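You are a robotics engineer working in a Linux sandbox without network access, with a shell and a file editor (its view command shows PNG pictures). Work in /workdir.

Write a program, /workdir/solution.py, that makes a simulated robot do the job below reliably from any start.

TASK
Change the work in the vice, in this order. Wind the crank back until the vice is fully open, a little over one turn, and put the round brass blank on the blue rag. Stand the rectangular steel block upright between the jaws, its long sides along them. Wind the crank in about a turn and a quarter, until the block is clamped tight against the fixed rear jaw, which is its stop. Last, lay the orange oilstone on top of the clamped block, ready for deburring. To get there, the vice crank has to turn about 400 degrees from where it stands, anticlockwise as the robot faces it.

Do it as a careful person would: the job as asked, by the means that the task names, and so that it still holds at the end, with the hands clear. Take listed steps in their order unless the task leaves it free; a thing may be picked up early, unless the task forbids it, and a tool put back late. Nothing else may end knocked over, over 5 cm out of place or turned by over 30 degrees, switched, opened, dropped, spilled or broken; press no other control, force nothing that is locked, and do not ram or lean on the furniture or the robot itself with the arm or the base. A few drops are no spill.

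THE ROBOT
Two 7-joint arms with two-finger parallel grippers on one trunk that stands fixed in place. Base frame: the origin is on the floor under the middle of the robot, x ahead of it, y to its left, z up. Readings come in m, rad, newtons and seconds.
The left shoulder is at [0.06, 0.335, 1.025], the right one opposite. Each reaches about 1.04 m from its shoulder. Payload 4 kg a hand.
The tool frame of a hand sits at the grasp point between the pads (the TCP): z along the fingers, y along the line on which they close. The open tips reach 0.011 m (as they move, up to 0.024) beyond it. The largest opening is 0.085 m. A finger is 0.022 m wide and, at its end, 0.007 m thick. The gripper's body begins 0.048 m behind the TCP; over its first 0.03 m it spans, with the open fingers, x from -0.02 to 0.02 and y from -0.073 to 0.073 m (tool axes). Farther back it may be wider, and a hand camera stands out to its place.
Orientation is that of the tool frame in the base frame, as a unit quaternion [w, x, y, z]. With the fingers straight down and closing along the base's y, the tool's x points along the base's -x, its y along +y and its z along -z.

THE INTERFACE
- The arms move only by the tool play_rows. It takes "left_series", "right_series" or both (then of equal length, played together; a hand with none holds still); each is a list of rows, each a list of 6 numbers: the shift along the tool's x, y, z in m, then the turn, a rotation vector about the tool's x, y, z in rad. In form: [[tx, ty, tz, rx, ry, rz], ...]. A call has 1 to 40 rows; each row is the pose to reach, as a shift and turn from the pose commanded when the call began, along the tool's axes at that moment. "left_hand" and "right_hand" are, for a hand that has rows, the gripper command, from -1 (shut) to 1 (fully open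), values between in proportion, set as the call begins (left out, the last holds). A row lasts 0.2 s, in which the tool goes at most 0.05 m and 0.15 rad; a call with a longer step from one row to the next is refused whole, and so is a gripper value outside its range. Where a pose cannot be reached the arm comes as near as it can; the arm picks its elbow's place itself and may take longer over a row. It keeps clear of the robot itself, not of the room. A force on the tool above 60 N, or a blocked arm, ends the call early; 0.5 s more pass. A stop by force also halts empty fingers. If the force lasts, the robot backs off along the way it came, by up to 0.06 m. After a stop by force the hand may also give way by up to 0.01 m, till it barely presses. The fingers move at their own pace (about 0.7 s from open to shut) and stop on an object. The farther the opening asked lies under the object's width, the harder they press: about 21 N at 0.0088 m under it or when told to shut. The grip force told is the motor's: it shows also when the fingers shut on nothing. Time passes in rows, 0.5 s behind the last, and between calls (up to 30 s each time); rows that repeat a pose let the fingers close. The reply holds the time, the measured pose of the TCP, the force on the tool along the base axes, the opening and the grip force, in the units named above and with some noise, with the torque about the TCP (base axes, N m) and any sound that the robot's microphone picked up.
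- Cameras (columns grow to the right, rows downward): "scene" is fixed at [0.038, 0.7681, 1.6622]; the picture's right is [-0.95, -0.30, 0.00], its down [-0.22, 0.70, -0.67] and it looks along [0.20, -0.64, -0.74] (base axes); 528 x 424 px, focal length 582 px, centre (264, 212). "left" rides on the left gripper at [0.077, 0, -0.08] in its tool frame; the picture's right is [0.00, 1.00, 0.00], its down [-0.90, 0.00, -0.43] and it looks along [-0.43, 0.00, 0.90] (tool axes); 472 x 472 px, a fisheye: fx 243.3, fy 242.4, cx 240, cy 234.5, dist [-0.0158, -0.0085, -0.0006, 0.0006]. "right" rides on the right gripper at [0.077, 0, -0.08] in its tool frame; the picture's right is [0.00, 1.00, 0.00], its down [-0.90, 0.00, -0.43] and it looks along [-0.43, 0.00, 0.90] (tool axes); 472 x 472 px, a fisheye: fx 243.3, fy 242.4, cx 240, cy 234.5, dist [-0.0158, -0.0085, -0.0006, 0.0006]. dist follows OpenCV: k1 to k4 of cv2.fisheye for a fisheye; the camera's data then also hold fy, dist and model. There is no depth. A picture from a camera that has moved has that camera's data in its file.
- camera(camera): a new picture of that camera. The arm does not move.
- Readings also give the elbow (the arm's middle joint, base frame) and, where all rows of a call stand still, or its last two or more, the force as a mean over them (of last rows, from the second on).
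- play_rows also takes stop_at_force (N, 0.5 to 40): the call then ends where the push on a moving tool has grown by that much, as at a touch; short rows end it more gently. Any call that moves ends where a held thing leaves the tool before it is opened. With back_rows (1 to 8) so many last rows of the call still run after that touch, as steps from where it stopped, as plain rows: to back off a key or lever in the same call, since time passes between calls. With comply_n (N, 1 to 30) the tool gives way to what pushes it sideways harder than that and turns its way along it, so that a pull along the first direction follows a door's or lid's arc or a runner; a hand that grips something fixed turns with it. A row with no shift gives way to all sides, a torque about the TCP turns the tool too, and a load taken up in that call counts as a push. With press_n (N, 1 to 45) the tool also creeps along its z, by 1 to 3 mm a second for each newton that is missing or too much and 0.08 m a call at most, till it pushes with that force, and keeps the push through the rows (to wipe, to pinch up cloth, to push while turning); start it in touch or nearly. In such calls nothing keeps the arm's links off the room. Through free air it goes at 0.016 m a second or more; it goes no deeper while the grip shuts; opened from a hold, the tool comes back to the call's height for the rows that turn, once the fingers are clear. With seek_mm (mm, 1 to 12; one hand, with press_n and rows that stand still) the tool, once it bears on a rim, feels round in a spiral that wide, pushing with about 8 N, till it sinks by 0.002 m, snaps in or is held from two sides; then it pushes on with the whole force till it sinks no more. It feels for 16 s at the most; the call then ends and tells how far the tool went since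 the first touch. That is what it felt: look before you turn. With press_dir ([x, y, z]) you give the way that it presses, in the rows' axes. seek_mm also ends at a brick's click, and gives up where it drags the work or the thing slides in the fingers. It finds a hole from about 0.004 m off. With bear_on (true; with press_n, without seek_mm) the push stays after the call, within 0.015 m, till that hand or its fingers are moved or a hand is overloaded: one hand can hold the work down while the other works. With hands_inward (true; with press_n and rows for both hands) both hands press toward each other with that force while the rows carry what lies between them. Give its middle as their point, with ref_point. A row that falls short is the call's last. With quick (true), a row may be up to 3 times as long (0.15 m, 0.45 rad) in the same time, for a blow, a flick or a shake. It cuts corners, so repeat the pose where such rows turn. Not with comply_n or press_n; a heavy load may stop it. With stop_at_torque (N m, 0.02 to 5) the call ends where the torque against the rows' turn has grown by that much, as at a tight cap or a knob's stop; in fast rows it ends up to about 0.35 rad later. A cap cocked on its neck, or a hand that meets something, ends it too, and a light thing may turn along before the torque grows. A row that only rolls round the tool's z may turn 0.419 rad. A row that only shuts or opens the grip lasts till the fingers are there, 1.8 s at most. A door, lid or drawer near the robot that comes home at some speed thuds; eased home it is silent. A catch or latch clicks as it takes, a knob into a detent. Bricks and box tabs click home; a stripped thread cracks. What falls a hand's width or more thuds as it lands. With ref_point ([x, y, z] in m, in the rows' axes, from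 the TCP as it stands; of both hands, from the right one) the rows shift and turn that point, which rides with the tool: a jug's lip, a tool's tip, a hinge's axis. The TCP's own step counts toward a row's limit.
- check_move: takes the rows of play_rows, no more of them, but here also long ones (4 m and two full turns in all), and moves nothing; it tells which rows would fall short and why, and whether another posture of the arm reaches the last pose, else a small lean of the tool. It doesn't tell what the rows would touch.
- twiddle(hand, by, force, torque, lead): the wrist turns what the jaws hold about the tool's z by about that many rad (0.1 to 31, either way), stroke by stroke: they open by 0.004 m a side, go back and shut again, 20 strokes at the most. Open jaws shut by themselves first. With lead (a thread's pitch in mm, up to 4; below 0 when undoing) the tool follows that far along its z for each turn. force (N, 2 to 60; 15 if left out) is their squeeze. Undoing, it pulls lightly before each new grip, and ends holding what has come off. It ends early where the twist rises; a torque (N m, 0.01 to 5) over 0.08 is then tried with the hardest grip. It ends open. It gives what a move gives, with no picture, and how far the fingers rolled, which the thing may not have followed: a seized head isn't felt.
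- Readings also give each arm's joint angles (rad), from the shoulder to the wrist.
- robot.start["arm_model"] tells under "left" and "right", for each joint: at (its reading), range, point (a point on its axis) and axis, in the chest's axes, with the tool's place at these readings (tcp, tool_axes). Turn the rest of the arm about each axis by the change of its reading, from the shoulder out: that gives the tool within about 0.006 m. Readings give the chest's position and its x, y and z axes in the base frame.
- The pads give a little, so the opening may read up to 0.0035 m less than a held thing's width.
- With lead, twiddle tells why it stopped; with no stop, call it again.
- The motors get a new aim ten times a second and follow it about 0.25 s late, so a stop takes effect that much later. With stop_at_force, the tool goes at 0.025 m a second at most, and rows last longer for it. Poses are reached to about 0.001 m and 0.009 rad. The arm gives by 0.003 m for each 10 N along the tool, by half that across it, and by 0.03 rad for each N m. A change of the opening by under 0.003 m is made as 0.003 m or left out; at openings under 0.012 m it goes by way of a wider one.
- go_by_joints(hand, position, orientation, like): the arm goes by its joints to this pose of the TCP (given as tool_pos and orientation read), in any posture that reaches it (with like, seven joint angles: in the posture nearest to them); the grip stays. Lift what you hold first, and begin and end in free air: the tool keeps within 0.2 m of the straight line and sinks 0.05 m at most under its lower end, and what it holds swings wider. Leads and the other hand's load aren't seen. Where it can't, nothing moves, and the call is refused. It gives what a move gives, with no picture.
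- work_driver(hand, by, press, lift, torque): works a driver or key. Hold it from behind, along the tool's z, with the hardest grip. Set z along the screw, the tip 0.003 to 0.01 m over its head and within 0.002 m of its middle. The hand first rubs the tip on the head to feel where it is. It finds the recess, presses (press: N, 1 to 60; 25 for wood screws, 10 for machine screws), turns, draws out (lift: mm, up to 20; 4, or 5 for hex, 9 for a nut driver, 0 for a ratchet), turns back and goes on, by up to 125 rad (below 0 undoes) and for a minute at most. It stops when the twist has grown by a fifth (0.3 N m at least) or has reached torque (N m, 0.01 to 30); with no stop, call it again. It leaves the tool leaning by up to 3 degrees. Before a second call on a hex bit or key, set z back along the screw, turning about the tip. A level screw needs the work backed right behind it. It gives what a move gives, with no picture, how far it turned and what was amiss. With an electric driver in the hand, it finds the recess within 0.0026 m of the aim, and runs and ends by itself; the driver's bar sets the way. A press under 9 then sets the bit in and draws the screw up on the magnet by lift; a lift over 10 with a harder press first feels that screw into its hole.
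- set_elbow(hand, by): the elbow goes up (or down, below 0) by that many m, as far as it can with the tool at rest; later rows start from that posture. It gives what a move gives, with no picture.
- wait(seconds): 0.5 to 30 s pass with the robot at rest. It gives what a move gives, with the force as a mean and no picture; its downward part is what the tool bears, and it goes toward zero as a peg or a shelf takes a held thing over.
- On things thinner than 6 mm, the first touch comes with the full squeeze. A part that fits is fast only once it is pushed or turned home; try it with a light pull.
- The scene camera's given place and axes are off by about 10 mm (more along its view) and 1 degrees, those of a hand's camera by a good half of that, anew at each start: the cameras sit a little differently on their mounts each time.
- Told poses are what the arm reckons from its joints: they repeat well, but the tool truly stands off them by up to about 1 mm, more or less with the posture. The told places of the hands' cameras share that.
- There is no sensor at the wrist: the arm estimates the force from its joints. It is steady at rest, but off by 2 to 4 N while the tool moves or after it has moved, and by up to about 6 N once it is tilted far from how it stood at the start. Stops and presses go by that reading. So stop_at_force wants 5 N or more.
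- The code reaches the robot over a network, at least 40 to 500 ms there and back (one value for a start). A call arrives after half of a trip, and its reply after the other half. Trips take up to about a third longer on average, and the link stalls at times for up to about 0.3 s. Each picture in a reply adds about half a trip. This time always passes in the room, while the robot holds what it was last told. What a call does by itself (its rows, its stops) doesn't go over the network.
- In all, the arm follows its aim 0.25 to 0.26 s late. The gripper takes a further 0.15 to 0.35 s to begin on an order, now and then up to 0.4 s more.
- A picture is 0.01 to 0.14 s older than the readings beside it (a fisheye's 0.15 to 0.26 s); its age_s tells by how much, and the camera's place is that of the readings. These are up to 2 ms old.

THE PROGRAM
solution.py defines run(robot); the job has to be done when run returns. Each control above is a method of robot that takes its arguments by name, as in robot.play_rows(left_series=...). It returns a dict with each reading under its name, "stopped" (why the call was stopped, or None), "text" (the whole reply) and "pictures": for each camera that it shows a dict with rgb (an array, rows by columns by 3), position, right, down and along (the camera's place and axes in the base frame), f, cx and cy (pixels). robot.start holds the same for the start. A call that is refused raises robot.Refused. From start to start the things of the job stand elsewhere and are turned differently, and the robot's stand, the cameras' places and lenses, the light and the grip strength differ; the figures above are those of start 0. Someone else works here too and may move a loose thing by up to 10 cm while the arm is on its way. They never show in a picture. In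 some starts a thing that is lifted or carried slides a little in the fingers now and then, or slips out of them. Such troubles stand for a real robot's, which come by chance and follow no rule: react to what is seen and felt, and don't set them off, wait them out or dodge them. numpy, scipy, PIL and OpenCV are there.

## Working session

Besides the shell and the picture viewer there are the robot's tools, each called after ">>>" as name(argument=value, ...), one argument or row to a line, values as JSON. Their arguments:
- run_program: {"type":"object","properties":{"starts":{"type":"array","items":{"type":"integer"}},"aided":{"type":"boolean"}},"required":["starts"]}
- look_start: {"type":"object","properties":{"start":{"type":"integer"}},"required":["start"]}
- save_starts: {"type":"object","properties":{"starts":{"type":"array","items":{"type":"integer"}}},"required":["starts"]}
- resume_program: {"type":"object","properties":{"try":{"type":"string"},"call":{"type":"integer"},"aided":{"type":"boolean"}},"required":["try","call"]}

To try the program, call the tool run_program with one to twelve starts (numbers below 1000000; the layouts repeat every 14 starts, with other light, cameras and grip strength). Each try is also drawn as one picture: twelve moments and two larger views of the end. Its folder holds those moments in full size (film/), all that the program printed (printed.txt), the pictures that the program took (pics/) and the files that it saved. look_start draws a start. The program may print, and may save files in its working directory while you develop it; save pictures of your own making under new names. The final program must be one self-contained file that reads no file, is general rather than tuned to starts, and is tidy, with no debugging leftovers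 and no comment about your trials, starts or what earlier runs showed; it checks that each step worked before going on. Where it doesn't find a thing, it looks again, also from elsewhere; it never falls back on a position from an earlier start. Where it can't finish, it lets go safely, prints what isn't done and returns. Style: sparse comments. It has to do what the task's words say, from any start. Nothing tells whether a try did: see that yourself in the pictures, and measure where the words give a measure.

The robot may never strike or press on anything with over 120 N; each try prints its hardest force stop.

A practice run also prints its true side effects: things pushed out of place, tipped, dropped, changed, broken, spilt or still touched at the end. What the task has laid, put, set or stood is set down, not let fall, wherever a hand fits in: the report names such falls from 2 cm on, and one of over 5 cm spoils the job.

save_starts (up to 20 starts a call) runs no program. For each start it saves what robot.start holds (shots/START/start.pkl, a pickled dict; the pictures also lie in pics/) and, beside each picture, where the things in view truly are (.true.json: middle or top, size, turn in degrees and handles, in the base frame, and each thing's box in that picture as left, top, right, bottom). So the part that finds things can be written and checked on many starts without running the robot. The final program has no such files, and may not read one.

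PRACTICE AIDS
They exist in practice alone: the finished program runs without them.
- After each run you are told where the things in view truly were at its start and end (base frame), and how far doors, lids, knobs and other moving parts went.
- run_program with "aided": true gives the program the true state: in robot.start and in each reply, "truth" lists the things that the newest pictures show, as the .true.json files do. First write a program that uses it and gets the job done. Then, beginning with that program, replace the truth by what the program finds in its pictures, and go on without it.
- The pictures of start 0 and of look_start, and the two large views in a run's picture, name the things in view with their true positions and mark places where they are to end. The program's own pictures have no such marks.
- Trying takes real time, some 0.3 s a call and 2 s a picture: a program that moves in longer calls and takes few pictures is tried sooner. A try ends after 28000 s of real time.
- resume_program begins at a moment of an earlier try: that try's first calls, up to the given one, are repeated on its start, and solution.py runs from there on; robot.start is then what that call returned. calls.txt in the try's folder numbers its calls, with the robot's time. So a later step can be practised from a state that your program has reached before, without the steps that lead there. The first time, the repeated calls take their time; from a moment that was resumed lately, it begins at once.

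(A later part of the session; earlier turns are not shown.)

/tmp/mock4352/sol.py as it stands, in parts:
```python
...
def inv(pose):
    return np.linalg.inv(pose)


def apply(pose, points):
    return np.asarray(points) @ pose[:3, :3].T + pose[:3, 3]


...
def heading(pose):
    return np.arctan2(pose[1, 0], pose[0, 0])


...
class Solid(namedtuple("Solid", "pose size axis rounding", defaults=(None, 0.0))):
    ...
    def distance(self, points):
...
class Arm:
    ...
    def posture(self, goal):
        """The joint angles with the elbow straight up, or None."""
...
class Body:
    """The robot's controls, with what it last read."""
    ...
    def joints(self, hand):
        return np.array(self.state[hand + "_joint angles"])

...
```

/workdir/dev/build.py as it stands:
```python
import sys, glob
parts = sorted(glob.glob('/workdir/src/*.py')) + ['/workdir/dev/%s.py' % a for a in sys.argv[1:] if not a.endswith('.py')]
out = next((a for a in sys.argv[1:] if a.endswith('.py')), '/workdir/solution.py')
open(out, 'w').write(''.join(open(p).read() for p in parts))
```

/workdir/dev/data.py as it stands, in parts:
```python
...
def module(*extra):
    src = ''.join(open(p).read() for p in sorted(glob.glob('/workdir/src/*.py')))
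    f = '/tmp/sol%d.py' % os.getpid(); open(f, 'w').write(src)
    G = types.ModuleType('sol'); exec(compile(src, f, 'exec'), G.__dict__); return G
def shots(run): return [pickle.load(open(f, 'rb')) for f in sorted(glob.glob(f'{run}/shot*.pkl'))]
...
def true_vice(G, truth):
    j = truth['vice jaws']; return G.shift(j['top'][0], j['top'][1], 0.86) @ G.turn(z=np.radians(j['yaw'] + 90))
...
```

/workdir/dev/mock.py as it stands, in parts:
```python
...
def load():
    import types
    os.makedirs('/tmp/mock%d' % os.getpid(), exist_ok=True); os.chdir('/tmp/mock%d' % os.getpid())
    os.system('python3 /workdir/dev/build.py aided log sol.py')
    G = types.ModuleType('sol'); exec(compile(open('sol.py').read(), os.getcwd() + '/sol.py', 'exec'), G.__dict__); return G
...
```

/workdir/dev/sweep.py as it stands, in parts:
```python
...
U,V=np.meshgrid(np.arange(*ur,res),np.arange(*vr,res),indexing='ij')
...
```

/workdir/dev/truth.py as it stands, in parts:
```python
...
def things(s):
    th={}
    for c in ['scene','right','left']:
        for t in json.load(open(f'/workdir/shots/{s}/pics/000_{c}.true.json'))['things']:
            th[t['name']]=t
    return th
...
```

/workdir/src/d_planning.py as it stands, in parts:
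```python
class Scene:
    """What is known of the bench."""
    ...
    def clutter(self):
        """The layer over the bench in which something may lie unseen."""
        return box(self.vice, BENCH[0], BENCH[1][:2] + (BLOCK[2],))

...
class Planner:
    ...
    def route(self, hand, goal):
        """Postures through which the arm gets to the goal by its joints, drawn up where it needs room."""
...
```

```bash
cd /workdir && cat dev/mock.py dev/aided.py; cat dev/data.py; cat dev/stats.py | head -60
```

```text
"""kinematic stand-in for the robot, for trying the planner"""
import sys, os, pickle, copy, time, traceback, numpy as np
sys.path.insert(0, '/workdir/dev')
from truth import things
from scipy.spatial.transform import Rotation as Rot
class Mock:
    class Refused(Exception): pass
    def __init__(s, G, n, moved=None):
        s.G = G; s.start = pickle.load(open(f'/workdir/shots/{n}/start.pkl', 'rb')); s.th = things(n)
        s.th.setdefault('scrap tin', None)
        j = s.th['vice jaws']; s.vice = G.shift(j['top'][0], j['top'][1], 0.86) @ G.turn(z=np.radians(j['yaw'] + 90))
        if s.th['scrap tin'] is None: s.th['scrap tin'] = dict(name='scrap tin', centre=list(G.apply(s.vice, (0.278, -0.05, 0.03))), yaw=0, tilt=0)
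        if moved: moved(s)
        s.start['truth'] = copy.deepcopy(list(s.th.values())); s.st = {k: v for k, v in s.start.items() if k not in ('truth', 'pictures')}
        ch = G.shift(*s.st['chest position']); s.arms = {h: G.Arm(s.st['arm_model'][h], ch) for h in G.HANDS}
        s.q = {h: np.array(s.st[h + '_joint angles']) for h in G.HANDS}; s.held = None; s.crank = np.radians(399.6); s.oncrank = False
        s.worst = {}
    def rep(s, stopped=None):
        for h in s.q:
            P = s.arms[h].forward(s.q[h])[0]; x, y, z, w = Rot.from_matrix(P[:3, :3]).as_quat()
            s.st.update({h + '_tool_pos': P[:3, 3].round(4).tolist(), h + '_orientation': [w, x, y, z], h + '_joint angles': s.q[h].tolist()})
            if s.held and s.held[0] == h:
                T = P @ s.held[2]; s.th[s.held[1]].update(pose=T.tolist(), centre=T[:3, 3].round(4).tolist(), yaw=round(np.degrees(s.G.heading(T)), 1))
        return {**s.st, 'stopped': stopped, 'text': '', 'truth': copy.deepcopy(list(s.th.values()))}
    def wait(s, seconds): return s.rep()
    def camera(s, camera): return {**s.rep(), 'pictures': {camera: None}}
    def go_by_joints(s, hand, position, orientation, like):
        w, x, y, z = orientation; P = s.G.shift(*position); P[:3, :3] = Rot.from_quat([x, y, z, w]).as_matrix()
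        s.q[hand] = s.arms[hand].converge(np.array(like), P); return s.rep()
    def play_rows(s, **a):
        G = s.G; h = 'left' if 'left_series' in a else 'right'; arm = s.arms[h]; P0 = arm.forward(s.q[h])[0]
        if h + '_hand' in a:
            gap = 0.0425 * (1 + a[h + '_hand']); s.held = None; s.oncrank = False
            if gap < 0.005:
                for n, w in (('short brass blank', 0.05), ('milled steel block', 0.04), ('oilstone', 0.028)):
                    T = np.array(s.th[n]['pose']) if 'pose' in s.th[n] else G.shift(*s.th[n]['centre']) @ G.turn(z=np.radians(s.th[n]['yaw']))
                    if np.linalg.norm(T[:3, 3] - P0[:3, 3]) < 0.045:
                        gap = {0.05: G.BLANK, 0.04: G.BLOCK, 0.028: G.STONE}[w][np.argmax(abs(P0[:3, 1] @ T[:3, :3]))]; H = G.inv(P0) @ T; y = H[:3, np.argmax(abs(H[1, :3]))]; y = y * np.sign(y[1]); H[:3, :3] = G.turn(*np.cross(y, (0, 1, 0)))[:3, :3] @ H[:3, :3]; H[1, 3] = 0; s.held = h, n, H
                if not s.held: gap = 0.0195; s.oncrank = True
            s.st[h + '_finger_gap'] = gap; s.st[h + '_grip_force'] = 21 * (a[h + '_hand'] < -0.9)
        last = P0; assert 1 <= len(a[h + '_series']) <= 40
        for r in a[h + '_series']:
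            P = P0 @ G.nudge(r); d, an = G.apart(last, P); assert d < 0.05 and an < 0.15, (d, an)
            if s.oncrank:
                s.crank += G.rotvec(P @ G.inv(last)) @ s.vice[:3, 0]
                if s.crank < 0 or s.crank > np.radians(456): s.crank = np.clip(s.crank, 0, np.radians(456)); return s.rep('force')
            if s.held and 'stop_at_force' in a:
                name = s.held[1].split()[-1].replace('oil', ''); T = P @ s.held[2]; L = G.inv(s.vice) @ T
                floor = (0.105 if name == 'stone' else 0.045) if np.hypot(*L[:2, 3]) < 0.04 else 0.003 * (name == 'blank')
                if L[2, 3] - G.SHAPES[name].at(T).height() / 2 < floor - 0.001: return s.rep('force')
            q = arm.converge(s.q[h], P); last = P
            if q is None or np.any(q < arm.low - 0.04) or np.any(q > arm.high + 0.04): print('   LIMIT', h, None if q is None else q.round(2)); return s.rep()
            s.q[h] = q
        return s.rep()
def load():
    import types
    os.makedirs('/tmp/mock%d' % os.getpid(), exist_ok=True); os.chdir('/tmp/mock%d' % os.getpid())
    os.system('python3 /workdir/dev/build.py aided log sol.py')
    G = types.ModuleType('sol'); exec(compile(open('sol.py').read(), os.getcwd() + '/sol.py', 'exec'), G.__dict__); return G
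if __name__ == '__main__':
    for n in map(int, sys.argv[1:]):
        G = load(); t = time.time()
        try: G.run(Mock(G, n))
        except Exception: traceback.print_exc(limit=-3)
        L = open('log.txt').read().split('\n'); plans = []
        for l in L:
            if l.startswith(('   plan', '!')) and l[:62] not in plans: plans.append(l[:62])
        print('==', n, '%.0fs' % (time.time() - t), *[p.strip().replace('plan ', '').replace('open ', '').replace('tilt ', '') + ' |' for p in plans[:6]], flush=True)


# ---------------------------------------------------------------- dev: perception from the truth (mock only)
TRUE = {}
NAMES = {"blank": "short brass blank", "block": "milled steel block", "stone": "oilstone", "tin": "scrap tin"}


class View:
    def __init__(self, picture, camera, body):
        self.camera = camera
        self.tool, self.gap = (body.pose(camera), body.gap(camera)) if camera in HANDS else (None, None)


class Eyes:
    def __init__(self, scene):
        self.scene = scene

    def spot_vice(self, view):
        j = TRUE["vice jaws"]
        self.scene.vice = shift(j["top"][0], j["top"][1], 0.86) @ turn(z=np.radians(j["yaw"] + 90))
        return True

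    def measure_vice(self, views):
        return [h for h in HANDS if sum(v.camera == h for v in views) >= 3]

    def read_crank(self, views): return True
    def unmoved(self, name, view): return True
    def review(self, names, view): pass
    def in_hand(self, name, view, held): return held
    def rag_around(self, pose, views): return 1.0 * (np.linalg.norm(pose[:2, 3] - self.scene.rag[:2]) < 0.05)

    def sight(self, name, views):
        t = TRUE[NAMES[name]]
        return SHAPES[name].at(np.array(t["pose"]) if "pose" in t else shift(*t["centre"]) @ turn(z=np.radians(t["yaw"])))

    def find(self, name, views):
        if name == "rag":
            self.scene.rag = np.array(TRUE["blue rag"]["centre"])
        else:
            self.scene.things[name] = self.sight(name, views)
        return True
import pickle, glob, sys, types, numpy as np, cv2, os
sys.path.insert(0, '/workdir/dev')
def module(*extra):
    src = ''.join(open(p).read() for p in sorted(glob.glob('/workdir/src/*.py')))
    f = '/tmp/sol%d.py' % os.getpid(); open(f, 'w').write(src)
    G = types.ModuleType('sol'); exec(compile(src, f, 'exec'), G.__dict__); return G
def shots(run): return [pickle.load(open(f, 'rb')) for f in sorted(glob.glob(f'{run}/shot*.pkl'))]
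RUNS = sorted(glob.glob('/workdir/runs/010_*') + glob.glob('/workdir/runs/011_*'))
def true_vice(G, truth):
    j = truth['vice jaws']; return G.shift(j['top'][0], j['top'][1], 0.86) @ G.turn(z=np.radians(j['yaw'] + 90))
class FakeBody:
    def __init__(s): s.mounts = {c: np.zeros(6) for c in ('left', 'right', 'scene')}
    def pose(s, h): return s.tool
    def gap(s, h): return s.g
def views_of(G, run, body=None):
    body = body or FakeBody(); out = []
    for s in shots(run):
        body.tool, body.g = s['tool'], s['gap']; v = G.View(s['pic'], s['cam'], body); v.shot = s; out.append(v)
    return out, body
def draw(G, v, solids, others=(), zoom=2, crop=None, mask=False, col=(255, 0, 0), im=None):
    if im is None:
        im = v.rgb.copy()
        if mask: im[v.clear < 0.5] += (0, 60, 0)
        im = cv2.resize(im.clip(0, 255).astype(np.uint8), None, fx=zoom, fy=zoom, interpolation=cv2.INTER_CUBIC)
    if solids:
        for p in (v.project(v.outline(solids, others)[0]) + 0.5) * zoom - 0.5:
            if np.abs(p).max() < 5000: cv2.circle(im, (int(round(p[0])), int(round(p[1]))), 1, col, -1)
    return im if crop is None else im[int(crop[0] * zoom):int(crop[1] * zoom), int(crop[2] * zoom):int(crop[3] * zoom)]
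def tile(ims, cols, out='/workdir/dev/s.png'):
    h = max(i.shape[0] for i in ims); w = max(i.shape[1] for i in ims)
    ims = [cv2.copyMakeBorder(i, 0, h - i.shape[0], 0, w - i.shape[1], 0) for i in ims]
    while len(ims) % cols: ims.append(np.zeros_like(ims[0]))
    cv2.imwrite(out, np.vstack([np.hstack(ims[r:r + cols]) for r in range(0, len(ims), cols)])[..., ::-1])
NAMES = {"blank": "short brass blank", "block": "milled steel block", "stone": "oilstone", "tin": "scrap tin"}
def true_solid(G, truth, name):
    t = truth.get(NAMES[name])
    if t is None: return None
    pose = G.shift(*t["centre"]) @ G.turn(z=np.radians(t["yaw"]))
    return G.Solid(pose, *{"blank": (G.BLANK, 1), "tin": (G.TIN, 2), "block": (G.BLOCK,), "stone": (G.STONE,)}[name])
def calibrated(G, r):
    V, body = views_of(G, r); m, F = pickle.load(open('/workdir/dev/mounts.pkl', 'rb'))[r]
    for h in G.HANDS: body.mounts[h][:] = m[h]
    return V, body, F
def crank_of(v): return np.radians(v.shot['truth']['vice crank']['now'])
import sys,re,glob,numpy as np,collections
S=collections.defaultdict(list)
for r in sys.argv[1:]:
    ctx=''
    for l in open(r+'/log.txt'):
        if l.startswith('   shot'): ctx=re.findall(r"'(\w+)'",l)[-1]
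        m=re.match(r'   sight (\w+) (\d+) (.*)',l)
        if m:
            if m[3].startswith('None'): print(r[-7:],'MISS',m[1],m[2],ctx); continue
            e=re.search(r'ERR \[(.*?)\] (\S+)',l); q=re.search(r'm (\S+) e (\S+) t (\S+)',l)
            S[m[1],ctx].append([np.hypot(*eval(e[1])[:2]) if e else 0,abs(float(e[2])) if e and m[1]!='tin' else 0,*map(float,q.groups())])
        if l.startswith('   in_hand') and ('kept' in l or max(map(abs,eval(re.search(r'\[.*?\]',l)[0])))>4 or abs(float(re.search(r'pitch (\S+)',l)[1]))>3): print(r[-7:],l.strip()[:110])
        if l.startswith('   measure_vice'): e=re.search(r'ERR \[(.*?)\] (\S+)',l); e and S['vice',''].append([np.linalg.norm(eval(e[1])),abs(float(e[2])),l.count("'")/2,0,0])
        if l.startswith(('!','   lower False','   admits False','   unmoved False','   in_place False')) or re.match(r'   rag_around 0',l): print(r[-7:],l.strip()[:110])
for k,v in sorted(S.items()):
    v=np.array(v); print(k,len(v),'max err %.1f mm %.1f deg; min m %.0f e %.2f t %.2f'%(*v[:,:2].max(0),*v[:,2:].min(0)))
```

View /workdir/start0/pics/000_scene.png

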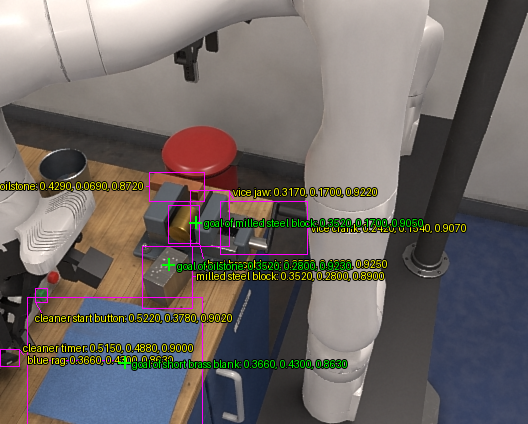

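```bash
cd /workdir && grep -n -B14 -A6 '^! ' runs/014_start25/log.txt | cut -c1-210 | head -50; for r in runs/014_* runs/013_*; do echo $r $(grep -o 'crank [0-9.]*' $r/log.txt | tail -1) $(grep crank_hand $r/log.txt | tail -1); done
```

```text
19-14 30.4 go_by_joints {'hand': 'left'} p [0.3287, -0.1348, 1.0103] F [0.3, -1.5, 0.8] gap 0.0851 0.0 crank 399.6  
20-15 33.5 go_by_joints {'hand': 'left'} p [0.3528, -0.1213, 1.0372] F [0.7, -1.6, -0.3] gap 0.0851 0.1 crank 399.6  
21-16 34.4  {'left': 1, 'left_hand': 1.0} p [0.3526, -0.1214, 1.0374] F [0.4, -1.8, -0.2] gap 0.0851 0.0 crank 399.6  
22-17 34.4 camera {'camera': 'left'} crank 399.6  
23-   shot 3 left ['_run_module_as_main', '_run_code', 'survey']
24-18 37.3 go_by_joints {'hand': 'left'} p [0.318, -0.1049, 1.0006] F [-0.3, -1.1, -1.1] gap 0.0851 0.1 crank 399.6  
25-19 39.6 go_by_joints {'hand': 'left'} p [0.2829, -0.1213, 1.0207] F [0.5, -2.6, -0.2] gap 0.0851 0.1 crank 399.6  
26-20 40.5  {'left': 1, 'left_hand': 1.0} p [0.2831, -0.1211, 1.0208] F [0.5, -2.6, -0.3] gap 0.0851 0.1 crank 399.6  
27-21 40.5 camera {'camera': 'left'} crank 399.6  
28-   shot 4 left ['_run_module_as_main', '_run_code', 'survey']
29-22 46.5 go_by_joints {'hand': 'left'} p [0.2315, -0.1196, 1.0165] F [0.9, -1.7, 0.7] gap 0.0851 0.1 crank 399.6  
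30-23 47.4  {'left': 1, 'left_hand': 1.0} p [0.2316, -0.1195, 1.0161] F [0.9, -1.6, 0.5] gap 0.0851 0.0 crank 399.6  
31-24 47.4 camera {'camera': 'left'} crank 399.6  
32-   shot 5 left ['_run_module_as_main', '_run_code', 'survey']
33:! route the left arm has no free way
34:! survey the left arm has no free way
35-> survey
36-25 49.6 wait {'seconds': 0.5} crank 399.6  
37-26 49.6 camera {'camera': 'left'} crank 399.6  
38-   shot 6 left ['_run_code', 'survey', 'spot_vice']
39-   spot_vice True [ 0.3459 -0.1799  0.8724] ERR [-6.1, 0.1, 12.4] 0.28 3.3s
40-27 55.8 go_by_joints {'hand': 'left'} p [0.2513, -0.1482, 1.0616] F [1.1, -1.8, 0.2] gap 0.0851 0.0 crank 399.6  
runs/014_start15 crank 457.0 crank_hand right 2.3s
runs/014_start16 crank 459.1 crank_hand right 2.7s
runs/014_start17 crank 456.6 crank_hand right 2.3s
runs/014_start18 crank 454.2 crank_hand left 2.3s
runs/014_start19 crank 458.7 crank_hand right 2.1s
runs/014_start20 crank 458.3 crank_hand right 2.2s
runs/014_start22 crank 456.9 crank_hand right 2.3s
runs/014_start23 crank 458.7 crank_hand right 2.3s
runs/014_start24 crank 458.2 crank_hand right 2.5s
runs/014_start25 crank 452.9 crank_hand left 2.1s
runs/014_start26 crank 458.6 crank_hand right 2.2s
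runs/014_start27 crank 459.1 crank_hand right 2.3s
runs/013_start14 crank 457.9 crank_hand right 2.4s
runs/013_start21 crank 458.6 crank_hand right 2.0s
```

```bash
cd /workdir && for s in 25 18 16; do awk '/^> clamp/{f=1} f{print} /^> let_go/&&f{exit}' runs/014_start$s/log.txt | tail -26 | cut -c1-170 | grep -v "^> stroke"; echo; done; sed -n 1,18p runs/014_start25/log.txt | cut -c1-150; ls runs/014_start25 | head -30 | tr '\n' ' '
```

```text
233 522.9  {'left': 7} p [0.1795, -0.2229, 0.9412] F [1.5, -1.2, -0.1] gap 0.0359 0.0 crank 404.6  
234 524.2  {'left': 1, 'left_hand': -1.0} p [0.1796, -0.2228, 0.9414] F [2.2, -1.1, 0.3] gap 0.0196 22.5 crank 404.6  
235 526.7  {'left': 9, 'stop_at_force': 22} p [0.1798, -0.2427, 0.9154] F [0.9, 2.7, 5.7] gap 0.0196 22.4 crank 431.7  
236 528.5  {'left': 1, 'left_hand': -0.15} p [0.1798, -0.2428, 0.9154] F [1.9, -0.6, 0.9] gap 0.0365 0.0 crank 431.7  
   angle 432.0 tool z [-0.2   0.   -0.98]
237 530.3  {'left': 5} p [0.1801, -0.2394, 0.9149] F [1.2, -1.8, 0.6] gap 0.0365 0.1 crank 431.7  
238 531.8  {'left': 1, 'left_hand': -1.0} p [0.1804, -0.2393, 0.9148] F [1.6, -1.6, 0.7] gap 0.0192 22.7 crank 431.7  
239 534.4  {'left': 9, 'stop_at_force': 22} p [0.1805, -0.2459, 0.894] F [0.7, 3.8, 19.8] gap 0.0196 22.7 crank 449.1  
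240 536.3  {'left': 1, 'left_hand': -0.15} p [0.1805, -0.2459, 0.894] F [1.4, -1.8, 1.7] gap 0.0365 0.0 crank 449.1  
   angle 451.0 tool z [-0.2  -0.01 -0.98]
241 538.1  {'left': 5} p [0.1795, -0.2432, 0.8936] F [2.4, -1.5, 1.9] gap 0.0365 0.0 crank 449.1  
242 539.5  {'left': 1, 'left_hand': -1.0} p [0.18, -0.2436, 0.8934] F [3.2, -4.2, 2.0] gap 0.0196 22.9 crank 449.0  
243 541.4  {'left': 6, 'stop_at_force': 22} p [0.1802, -0.2456, 0.8878] F [0.8, -2.5, 22.7] gap 0.0192 22.7 crank 452.0  
244 543.1  {'left': 1, 'left_hand': -0.15} p [0.1801, -0.2456, 0.8876] F [1.6, -1.7, 1.7] gap 0.0359 0.1 crank 452.1  
   angle 456.2 tool z [-0.2  -0.2  -0.96]
245 544.6  {'left': 3} p [0.1801, -0.2427, 0.8872] F [1.9, -2.5, -1.2] gap 0.0359 0.0 crank 452.1  
246 546.1  {'left': 1, 'left_hand': -1.0} p [0.1803, -0.2443, 0.8886] F [1.8, -6.5, -1.1] gap 0.0192 22.5 crank 452.0  
247 548.1  {'left': 5, 'stop_at_force': 22} p [0.1803, -0.2461, 0.8844] F [1.2, -4.1, -3.9] gap 0.0192 22.2 crank 453.0 stopped in row 5 (left hand): the force on the too
248 549.5  {'left': 1, 'left_hand': -0.15} p [0.1801, -0.246, 0.8866] F [0.9, -1.2, 0.2] gap 0.0359 0.0 crank 452.9  
   angle 458.9 tool z [-0.2  -0.24 -0.95]
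249 550.7  {'left': 2} p [0.1801, -0.2443, 0.8877] F [-0.1, -0.5, 0.2] gap 0.0359 0.1 crank 452.9  
> let_go left 0.06

193 448.8  {'left': 8} p [0.3283, -0.1068, 0.9581] F [-0.4, -0.2, 0.6] gap 0.0361 0.0 crank 341.7  
194 450.3  {'left': 1, 'left_hand': -1.0} p [0.3271, -0.1064, 0.9572] F [-0.7, 0.8, 0.0] gap 0.0196 43.9 crank 341.7  
195 454.0  {'left': 15, 'stop_at_force': 22} p [0.3273, -0.1668, 0.9516] F [1.5, 4.6, 0.2] gap 0.0196 44.1 crank 390.5  
196 455.3  {'left': 1, 'left_hand': -0.15} p [0.3268, -0.168, 0.9507] F [0.0, -0.1, -1.5] gap 0.0361 0.1 crank 390.6  
   angle 390.5 tool z [ 0.08  0.42 -0.9 ]
197 457.8  {'left': 9} p [0.3266, -0.1597, 0.951] F [1.1, 0.8, 0.7] gap 0.0361 0.1 crank 390.6  
198 459.3  {'left': 1, 'left_hand': -1.0} p [0.3274, -0.16, 0.9508] F [0.7, 0.6, 0.7] gap 0.0196 43.7 crank 390.5  
199 463.0  {'left': 15, 'stop_at_force': 22} p [0.3278, -0.1965, 0.9096] F [-0.5, 3.2, 3.3] gap 0.0193 43.7 crank 436.9  
200 464.7  {'left': 1, 'left_hand': -0.15} p [0.3278, -0.1965, 0.9097] F [-0.8, 1.2, -2.5] gap 0.0361 0.1 crank 436.9  
   angle 436.6 tool z [ 0.07  0.35 -0.93]
201 467.1  {'left': 8} p [0.3275, -0.1917, 0.9101] F [-1.4, 0.7, 1.0] gap 0.0361 0.1 crank 436.9  
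202 468.5  {'left': 1, 'left_hand': -1.0} p [0.3278, -0.1912, 0.91] F [-0.7, 1.5, -0.1] gap 0.0193 43.5 crank 436.9  
203 471.5  {'left': 10, 'stop_at_force': 22} p [0.3279, -0.1966, 0.8885] F [0.7, -0.2, -0.2] gap 0.0196 43.7 crank 454.0 stopped in row 10 (left hand): the force on the t
204 472.8  {'left': 1, 'left_hand': -0.15} p [0.3279, -0.1965, 0.8885] F [-0.1, -0.2, -0.6] gap 0.0361 0.1 crank 454.0  
   angle 455.4 tool z [ 0.09  0.13 -0.99]
205 474.8  {'left': 6} p [0.327, -0.1928, 0.8886] F [-0.5, -0.8, -0.5] gap 0.0361 0.0 crank 454.0  
206 476.1  {'left': 1, 'left_hand': -1.0} p [0.3272, -0.1934, 0.8886] F [0.8, -3.5, 1.3] gap 0.0193 43.2 crank 453.9  
207 478.3  {'left': 5, 'stop_at_force': 22} p [0.3273, -0.1952, 0.8861] F [0.4, -1.8, 1.2] gap 0.0193 43.6 crank 454.2 stopped in row 5 (left hand): the force on the tool
208 479.6  {'left': 1, 'left_hand': -0.15} p [0.3273, -0.1951, 0.886] F [0.2, 0.5, -0.1] gap 0.0361 0.1 crank 454.2  
   angle 457.4 tool z [ 0.09 -0.16 -0.98]
209 481.5  {'left': 5} p [0.3278, -0.1976, 0.8861] F [0.5, 0.5, -0.5] gap 0.0361 0.1 crank 454.2  
> let_go left 0.06

176 395.8  {'right': 10} p [0.2984, 0.046, 0.9568] F [1.4, -0.4, -0.4] gap 0.036 0.0 crank 343.4  
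177 397.0  {'right': 1, 'right_hand': -1.0} p [0.2979, 0.0457, 0.957] F [0.8, -0.4, 1.8] gap 0.0194 39.0 crank 343.3  
178 400.6  {'right': 15, 'stop_at_force': 22} p [0.2565, 0.0045, 0.9515] F [6.6, 4.3, 2.6] gap 0.0194 38.3 crank 390.5  
179 402.1  {'right': 1, 'right_hand': -0.15} p [0.2564, 0.0044, 0.9514] F [1.8, 0.3, 0.5] gap 0.036 0.0 crank 390.6  
   angle 390.8 tool z [ 0.08  0.27 -0.96]
180 404.4  {'right': 8} p [0.26, 0.009, 0.9513] F [1.3, 0.0, -0.4] gap 0.036 0.1 crank 390.6  
181 405.8  {'right': 1, 'right_hand': -1.0} p [0.2599, 0.0088, 0.9513] F [0.8, -0.6, -0.2] gap 0.0194 38.6 crank 390.6  
182 409.4  {'right': 15, 'stop_at_force': 22} p [0.2332, -0.0176, 0.9078] F [2.8, -1.6, 7.8] gap 0.0191 38.8 crank 438.8  
183 411.0  {'right': 1, 'right_hand': -0.15} p [0.2331, -0.0176, 0.9077] F [1.9, 0.8, -0.1] gap 0.036 0.0 crank 438.8  
   angle 438.5 tool z [ 0.08  0.34 -0.94]
184 413.7  {'right': 10} p [0.2391, -0.013, 0.9068] F [2.2, 0.7, 0.2] gap 0.036 0.0 crank 438.8  
185 414.9  {'right': 1, 'right_hand': -1.0} p [0.2391, -0.013, 0.9065] F [2.4, 0.8, -0.1] gap 0.0194 39.0 crank 438.8  
186 417.6  {'right': 10, 'stop_at_force': 22} p [0.2363, -0.0158, 0.8843] F [2.0, 1.0, 0.8] gap 0.0194 38.9 crank 458.2 stopped in row 10 (right hand): the force on the t
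187 418.8  {'right': 1, 'right_hand': -0.15} p [0.2367, -0.0154, 0.8846] F [1.7, 0.2, 0.6] gap 0.036 0.1 crank 458.2  
   angle 459.1 tool z [ 0.07 -0.21 -0.98]
188 420.6  {'right': 5} p [0.2389, -0.0128, 0.8835] F [0.9, -1.4, 0.8] gap 0.036 0.0 crank 458.2  
189 422.0  {'right': 1, 'right_hand': -1.0} p [0.2384, -0.0134, 0.8842] F [-1.1, -2.7, 3.5] gap 0.0194 38.9 crank 458.2  
190 423.5  {'right': 5, 'stop_at_force': 22} p [0.2371, -0.0148, 0.882] F [-0.3, -1.3, 0.7] gap 0.0191 38.7 crank 459.2 stopped in row 5 (right hand): the force on the to
191 424.9  {'right': 1, 'right_hand': -0.15} p [0.2375, -0.0145, 0.8831] F [0.9, -1.0, 0.7] gap 0.036 0.1 crank 459.2  
   angle 460.4 tool z [ 0.08 -0.48 -0.88]
192 427.0  {'right': 7} p [0.2342, -0.0168, 0.8841] F [0.7, 1.2, 1.3] gap 0.036 0.0 crank 459.2  
> let_go right 0.06

> survey
1 1.1 wait {'seconds': 0.5} crank 399.6  
2 1.1 camera {'camera': 'left'} crank 399.6  
   shot 0 left ['_run_code', 'survey', 'spot_vice']
   spot_vice True [ 0.3523 -0.1765  0.8706] ERR [0.3, 3.5, 10.6] 0.18 4.1s
3 8.4 go_by_joints {'hand': 'right'} p [0.3403, -0.3913, 1.206] F [-2.1, -1.0, 0.8] gap 0.0851 0.1 crank 399.6  
4 11.1 go_by_joints {'hand': 'right'} p [0.2891, -0.4734, 1.2253] F [-0.6, 0.9, 0.6] gap 0.0851 0.1 crank 399.6  
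5 13.7 go_by_joints {'hand': 'right'} p [0.226, -0.5325, 1.2322] F [-0.1, -0.5, -0.3] gap 0.0851 0.1 crank 399.6  
6 16.3 go_by_joints {'hand': 'right'} p [0.1524, -0.5752, 1.2314] F [-1.2, 0.4, 0.0] gap 0.0851 0.0 crank 399.6  
7 19.1 go_by_joints {'hand': 'right'} p [0.0651, -0.5983, 1.2249] F [-2.5, -0.4, 0.2] gap 0.0851 0.0 crank 399.6  
8 22.0 go_by_joints {'hand': 'left'} p [0.3677, -0.1446, 1.0601] F [1.0, 0.2, 1.1] gap 0.0851 0.0 crank 399.6  
9 22.9  {'left': 1, 'left_hand': 1.0} p [0.3678, -0.1443, 1.0602] F [0.9, 0.0, 0.9] gap 0.0851 0.0 crank 399.6  
10 22.9 camera {'camera': 'left'} crank 399.6  
   shot 1 left ['_run_module_as_main', '_run_code', 'survey']
11 25.9 go_by_joints {'hand': 'left'} p [0.3095, -0.1765, 1.0371] F [0.3, -1.4, 0.5] gap 0.0851 0.0 crank 399.6  
12 26.9  {'left': 1, 'left_hand': 1.0} p [0.3097, -0.1765, 1.0374] F [0.4, -1.2, 0.9] gap 0.0851 0.0 crank 399.6  
13 26.9 camera {'camera': 'left'} crank 399.6  
   shot 2 left ['_run_module_as_main', '_run_code', 'survey']
calls.txt film film.png log.txt pics printed.txt shot000.pkl shot001.pkl shot002.pkl shot003.pkl shot004.pkl shot005.pkl shot006.pkl shot007.pkl shot008.pkl shot009.pkl shot010.pkl shot011.pkl shot012.pkl shot013.pkl shot014.pkl shot015.pkl shot016.pkl shot017.pkl shot018.pkl shot019.pkl shot020.pkl shot021.pkl shot022.pkl shot023.pkl 
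```

```bash
cd /workdir && python3 - <<'E'
import json,glob
f=sorted(glob.glob('shots/4/pics/*.true.json')+glob.glob('shots/4/*.true.json'))
print(f)
seen=set()
for x in f:
    d=json.load(open(x))
    for t in (d if isinstance(d,list) else d.get('things',d)):
        if t['name'] not in seen:
            seen.add(t['name']); print({k:v for k,v in t.items() if k!='box'})
E
for r in runs/014_* runs/013_*; do awk '/^> clamp/{f=1} f&&/stop_at_force.: 22/{print} /^> let_go/&&f{exit}' $r/log.txt | tail -3 | sed -E 's/.* F (\[[^]]*\]) gap [0-9.]* ([0-9.]*) crank ([0-9.]*) ?(stopped)?.*/\3 F\1 g\2 \4|/' | tr '\n' ' '; echo; done
```

```text
['shots/4/pics/000_left.true.json', 'shots/4/pics/000_right.true.json', 'shots/4/pics/000_scene.true.json']
{'name': 'vice crank', 'centre': [0.392, -0.146, 0.907], 'handles': [[0.33, -0.172, 0.939]], 'moves': 'turns', 'axis': [1.0, 0.0, 0.0], 'pivot': [0.396, -0.13, 0.888], 'now': 399.6, 'shut_open': [0.0, 3312.0]}
{'name': 'short brass blank', 'centre': [0.505, -0.107, 0.925], 'size': [0.04, 0.04, 0.05], 'yaw': 180.0, 'tilt': 90, 'foot_top_z': [0.901, 0.948]}
{'name': 'blue rag', 'centre': [0.516, 0.13, 0.863], 'corners': [[0.625, 0.04, 0.864], [0.608, 0.236, 0.863], [0.409, 0.221, 0.863], [0.429, 0.023, 0.866]], 'top_z': 0.871, 'own_corners': [[0.409, 0.221, 0.863], [0.429, 0.023, 0.866], [0.625, 0.04, 0.864], [0.608, 0.236, 0.863]], 'lies_open': 1.0}
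{'name': 'milled steel block', 'centre': [0.67, -0.035, 0.89], 'size': [0.07, 0.04, 0.06], 'yaw': -60.0, 'tilt': 0, 'foot_top_z': [0.86, 0.92]}
{'name': 'vice jaws', 'top': [0.502, -0.13, 0.905], 'size': [0.08, 0.046], 'yaw': -90.0}
{'name': 'oilstone', 'centre': [0.669, -0.145, 0.872], 'size': [0.1, 0.028, 0.024], 'yaw': 15.0, 'tilt': 0, 'foot_top_z': [0.86, 0.884]}
{'name': 'vice jaw', 'centre': [0.467, -0.13, 0.922], 'moves': 'slides', 'axis': [1.0, 0.0, 0.0], 'now': 0.0056, 'shut_open': [-0.002, 0.046]}
{'name': 'gauge lever', 'centre': [0.511, 0.376, 1.157], 'handles': [[0.483, 0.371, 1.176]], 'moves': 'turns', 'axis': [0.0, -1.0, 0.0], 'pivot': [0.565, 0.389, 1.12], 'now': 0.0, 'shut_open': [0.0, 70.0]}
{'name': 'gauge on button', 'centre': [0.532, 0.412, 1.093], 'handles': [[0.526, 0.412, 1.093]], 'moves': 'slides', 'axis': [1.0, 0.0, 0.0], 'now': -0.0, 'shut_open': [0.0, 0.004]}
{'name': 'gauge zero button', 'centre': [0.532, 0.448, 1.093], 'handles': [[0.526, 0.448, 1.093]], 'moves': 'slides', 'axis': [1.0, 0.0, 0.0], 'now': -0.0, 'shut_open': [0.0, 0.004]}
{'name': 'cleaner start button', 'centre': [0.672, 0.078, 0.902], 'handles': [[0.666, 0.078, 0.902]], 'moves': 'slides', 'axis': [1.0, 0.0, 0.0], 'now': -0.0, 'shut_open': [0.0, 0.004]}
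{'name': 'cleaner stop button', 'centre': [0.672, 0.043, 0.902], 'handles': [[0.666, 0.043, 0.902]], 'moves': 'slides', 'axis': [1.0, 0.0, 0.0], 'now': -0.0, 'shut_open': [0.0, 0.004]}
{'name': 'gauge probe', 'centre': [0.565, 0.43, 1.055], 'moves': 'slides', 'axis': [0.0, 0.0, -1.0], 'now': 0.0, 'shut_open': [0.0, 0.105]}
{'name': 'cleaner timer', 'centre': [0.665, 0.188, 0.9], 'handles': [[0.659, 0.188, 0.9]], 'moves': 'turns', 'axis': [1.0, 0.0, 0.0], 'pivot': [0.678, 0.188, 0.9], 'now': -45.0, 'shut_open': [-45.0, 45.0]}
{'name': 'cleaner power switch', 'centre': [0.667, 0.236, 0.898], 'handles': [[0.658, 0.236, 0.894]], 'moves': 'turns', 'axis': [0.0, 1.0, 0.0], 'pivot': [0.678, 0.236, 0.902], 'now': -22.0, 'shut_open': [-22.0, 22.0]}
{'name': 'cleaner lid', 'centre': [0.784, 0.14, 1.031], 'handles': [[0.715, 0.14, 1.065]], 'moves': 'turns', 'axis': [0.0, 1.0, 0.0], 'pivot': [0.894, 0.14, 1.03], 'now': -0.0, 'shut_open': [0.0, 104.0]}
439.2 F[-0.5, 0.6, 8.9] g36.9 | 456.9 F[-1.0, -1.9, -0.7] g36.9 stopped| 458.7 F[-1.7, -2.5, 3.0] g36.6 stopped| 
438.8 F[2.8, -1.6, 7.8] g38.8 | 458.2 F[2.0, 1.0, 0.8] g38.9 stopped| 459.2 F[-0.3, -1.3, 0.7] g38.7 stopped| 
437.7 F[1.3, 2.7, 8.2] g30.2 | 456.9 F[0.7, 1.2, -1.2] g29.4 stopped| 457.5 F[-1.2, -0.1, -2.2] g29.6 stopped| 
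436.9 F[-0.5, 3.2, 3.3] g43.7 | 454.0 F[0.7, -0.2, -0.2] g43.7 stopped| 454.2 F[0.4, -1.8, 1.2] g43.6 stopped| 
452.6 F[-0.6, 1.7, 0.2] g21.1 stopped| 458.2 F[0.2, -0.2, -0.8] g21.8 stopped| 458.8 F[-0.4, -1.7, -1.5] g20.8 stopped| 
438.3 F[-1.2, -1.9, 6.3] g35.8 | 458.5 F[-0.4, 0.5, 0.2] g35.7 stopped| 458.4 F[1.0, 0.8, 0.7] g36.2 stopped| 
421.6 F[-0.6, 6.0, 2.0] g21.6 | 452.5 F[0.0, -4.1, 13.7] g21.3 | 458.2 F[-0.1, 0.6, 1.4] g21.9 stopped| 
439.5 F[-2.0, -4.0, 7.6] g31.5 | 458.2 F[-0.7, -2.3, -1.0] g32.1 stopped| 458.7 F[-2.3, -0.4, 1.5] g32.0 stopped| 
436.9 F[-0.6, 1.0, 8.2] g23.9 | 457.1 F[-1.3, 0.6, 0.6] g25.5 stopped| 458.3 F[-3.3, -2.0, 0.5] g25.0 stopped| 
449.1 F[0.7, 3.8, 19.8] g22.7 | 452.0 F[0.8, -2.5, 22.7] g22.7 | 453.0 F[1.2, -4.1, -3.9] g22.2 stopped| 
428.5 F[1.3, 2.6, 0.3] g31.6 | 456.4 F[0.2, 2.0, -1.1] g32.2 stopped| 458.7 F[-1.5, -2.5, -1.9] g31.8 stopped| 
436.2 F[-2.0, 0.3, 3.2] g33.0 | 458.0 F[-4.1, 1.8, -0.9] g33.2 stopped| 459.2 F[-2.3, 0.9, 0.9] g32.9 stopped| 
426.1 F[0.4, 2.7, 1.4] g37.3 | 457.7 F[-0.5, 2.3, 1.3] g36.9 stopped| 458.0 F[-2.5, -3.1, 1.5] g36.9 stopped| 
458.9 F[-3.2, -10.5, 12.4] g22.5 | 458.9 F[-2.0, -9.9, 12.5] g23.3 | 458.8 F[-2.2, -10.1, 15.3] g23.5 | 
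```

```bash
cd /workdir && ls shots | tr '\n' ' '; cat > /tmp/t_route.py <<'E'
import sys; sys.path.insert(0,'/workdir/dev')
from data import *
G=module(); S=shots('/workdir/runs/014_start25')
class R: start=pickle.load(open('/workdir/shots/11/start.pkl','rb'))
B=G.Body(R); sc=G.Scene(); sc.vice=S[5]['scene']['vice']; P=G.Planner(B,sc)
B.state['right_joint angles']=B.arms['right'].posture(P.rest['right'])
own=[s['tool'] for s in S[1:6]]
arm=B.arms['left']
for s in S[1:6]: print(arm.posture(s['tool']).round(2))
B.state['left_joint angles']=arm.posture(S[5]['tool'])
print('rest',arm.posture(P.rest['left']).round(2))
solids = sc.solids() + [sc.clutter()] + B.solids('left', B.joints('right'))
a,b=B.joints('left'),arm.posture(P.rest['left'])
for q in np.linspace(a,b,12):
    balls=arm.balls(q,0.085); d=[(s.distance(balls[:,:3])-balls[:,3]) for s in solids]; k=np.argmin([x.min() for x in d]); print(round(d[k].min(),3),k,len(solids),d[k].argmin(),len(balls))
try: print(len(P.route('left',P.rest['left'])))
except Exception as e: print(e)
E
OMP_NUM_THREADS=1 python3 /tmp/t_route.py
```

```text
0 1 10 100 101 102 103 104 105 106 107 108 109 11 110 111 112 113 114 115 116 117 118 119 12 13 2 3 4 5 6 7 8 9 [ 0.91  0.65  0.    0.9  -0.15  1.61  1.7 ]
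[1.32 0.53 0.   1.24 0.4  1.28 1.72]
[ 0.76  0.73  0.    0.92 -0.42  1.73  0.23]
[1.37 0.32 0.   1.68 0.53 0.97 0.5 ]
[ 1.38  0.21  0.    1.82  0.4   0.79 -1.1 ]
rest [-1.3  -0.06  0.    1.35 -0.    1.86 -0.  ]
0.061 26 30 55 62
0.074 13 30 0 62
0.108 3 30 46 62
0.07 2 30 6 62
-0.014 4 30 37 62
-0.103 4 30 37 62
-0.094 4 30 0 62
-0.064 4 30 11 62
-0.002 4 30 12 62
0.043 4 30 12 62
0.09 4 30 11 62
0.14 4 30 11 62
the left arm has no free way
```

```bash
cd /workdir && cat dev/sweep.py dev/truth.py; python3 - <<'E'
import sys; sys.path.insert(0,'/workdir/dev')
from data import *
from truth import things
G=module()
for n in range(14):
    t=things(n); V=true_vice(G,t)
    def rel(k):
        if k not in t: return '-'
        p=G.apply(G.inv(V),t[k]['centre']); return '%4.0f %4.0f %4.0f'%(p[0]*1e3,p[1]*1e3,(t[k].get('yaw',0)-np.degrees(G.heading(V))+90)%180-90)
    print(n,V[:2,3].round(3),'%4.0f'%np.degrees(G.heading(V)),'| block',rel('milled steel block'),'| stone',rel('oilstone'),'| rag',rel('blue rag'),'| tin',rel('scrap tin'),'| blank',rel('short brass blank'))
E
```

```text
from geo import *
import time
cams=cams_of('../runs/006_start3',np.load('../runs/006_start3/fix1.npy'));Rv,o=vice_frame(3)
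def mask():
    m=np.zeros((472,472),np.uint8);cv2.circle(m,(240,235),245,255,-1)
    cv2.fillPoly(m,[np.array([[0,310],[80,310],[115,255],[175,255],[180,330],[150,370],[330,370],[300,330],[305,255],[365,255],[400,310],[472,310],[472,472],[0,472]])],0)
    return m
M=mask()
use=[cams[k] for k in [1,2,3,4,5]]
res=0.002;ur=(-0.05,0.5);vr=(-0.2,0.35)
U,V=np.meshgrid(np.arange(*ur,res),np.arange(*vr,res),indexing='ij')
t0=time.time()
zs=np.arange(-0.004,0.22,0.004);C=[]
imgs=[cv2.GaussianBlur(np.log(c.rgb.astype(np.float32)+15),(0,0),0.7) for c in use]
for z in zs:
    P=np.stack([U,V,np.full_like(U,z)],-1)@Rv.T+o
    I=[];W=[]
    for c,im in zip(use,imgs):
        uv=c.proj(P).astype(np.float32);a=cv2.remap(im,uv[...,0],uv[...,1],cv2.INTER_LINEAR);w=cv2.remap(M,uv[...,0],uv[...,1],cv2.INTER_NEAREST)>0
        a=a-cv2.GaussianBlur(a,(0,0),2.0);I.append(a);W.append(w)
    E=[cv2.blur((a*a).sum(-1),(5,5))+1e-4 for a in I]
    s=0;n=0
    for i in range(len(I)):
        for j in range(i):
            w=W[i]&W[j];s=s+w*2*cv2.blur((I[i]*I[j]).sum(-1),(5,5))/(E[i]+E[j]);n=n+w
    C.append(s/np.maximum(n,3))
C=np.array(C);print(time.time()-t0)
out=[]
for th in (0.5,0.65):
    ok=C>th
    top=np.where(ok.any(0),zs[len(zs)-1-np.argmax(ok[::-1],0)],np.nan)
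    best=np.where(C.max(0)>th,zs[C.argmax(0)],np.nan)
    for h in (top,best):
        im=cv2.applyColorMap(np.uint8(np.clip(np.nan_to_num(h)/0.2*255,0,255)),cv2.COLORMAP_TURBO);im[np.isnan(h)]=255
        out.append(cv2.resize(im,None,fx=2,fy=2,interpolation=cv2.INTER_NEAREST))
out.append(cv2.resize(ortho(cams[2],Rv,o,0,ur,vr,res)[...,::-1],out[0].shape[1::-1]));out.append(cv2.resize(ortho(cams[4],Rv,o,0.06,ur,vr,res)[...,::-1],out[0].shape[1::-1]))
cv2.imwrite('s.png',np.vstack([np.hstack([out[0],out[1],out[4]]),np.hstack([out[2],out[3],out[5]])]))
import json, numpy as np
def things(s):
    th={}
    for c in ['scene','right','left']:
        for t in json.load(open(f'/workdir/shots/{s}/pics/000_{c}.true.json'))['things']:
            th[t['name']]=t
    return th
def vice_frame(s):
    th=things(s%14); j=th['vice jaws']; a=np.radians(j['yaw']+90)
    R=np.array([[np.cos(a),-np.sin(a),0],[np.sin(a),np.cos(a),0],[0,0,1]])
    return R,np.array([j['top'][0],j['top'][1],0.86])
0 [0.352 0.17 ]    0 | block    0  110   79 | stone   77 -101    0 | rag   14  260    0 | tin - | blank    3   23    0
1 [ 0.44  -0.129]  -45 | block  196   63   79 | stone   12  108  -11 | rag   14  260   45 | tin  278  -50  -90 | blank    2   23    0
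2 [ 0.404 -0.093]  -45 | block  192   73   12 | stone  131  -88    5 | rag   14  260   45 | tin  279  -49  -90 | blank    4   23    0
3 [ 0.404 -0.093]  -45 | block  243   50  -61 | stone  400  -46  -75 | rag   14  260   45 | tin - | blank    4   23    0
4 [ 0.502 -0.13 ]    0 | block  168   95  -60 | stone  167  -15   15 | rag   14  260    0 | tin - | blank    3   23    0
5 [ 0.475 -0.093]  -45 | block  199   74  -23 | stone  120   80  -85 | rag   15  260   45 | tin  278  -50  -90 | blank    4   23    0
6 [ 0.44  -0.129]  -45 | block  149  101  -18 | stone  190  -47  -69 | rag   14  260   45 | tin - | blank    2   23    0
7 [0.402 0.27 ]    0 | block  206   68   88 | stone  200  -64  -88 | rag   14  260    0 | tin - | blank    3   23    0
8 [0.402 0.17 ]    0 | block  184   81   84 | stone  149  -94   54 | rag   14  260    0 | tin - | blank    3   23    0
9 [ 0.404 -0.093]  -45 | block  127   49    5 | stone  122 -102  -20 | rag   14  260   45 | tin  279  -49  -90 | blank    4   23    0
10 [ 0.404 -0.093]  -45 | block  205   92   16 | stone  375  -86  -75 | rag   15  260   45 | tin  279  -49  -90 | blank    4   23    0
11 [ 0.352 -0.18 ]    0 | block  151   88  -54 | stone  205  -63   89 | rag   14  260    0 | tin - | blank    3   23    0
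12 [0.402 0.27 ]    0 | block  140   54   53 | stone  295   93  -42 | rag   14  260    0 | tin - | blank    3   23    0
13 [ 0.546 -0.023]  -45 | block  226   64   54 | stone  137  -16  -56 | rag   14  260   45 | tin - | blank    2   23    0
```

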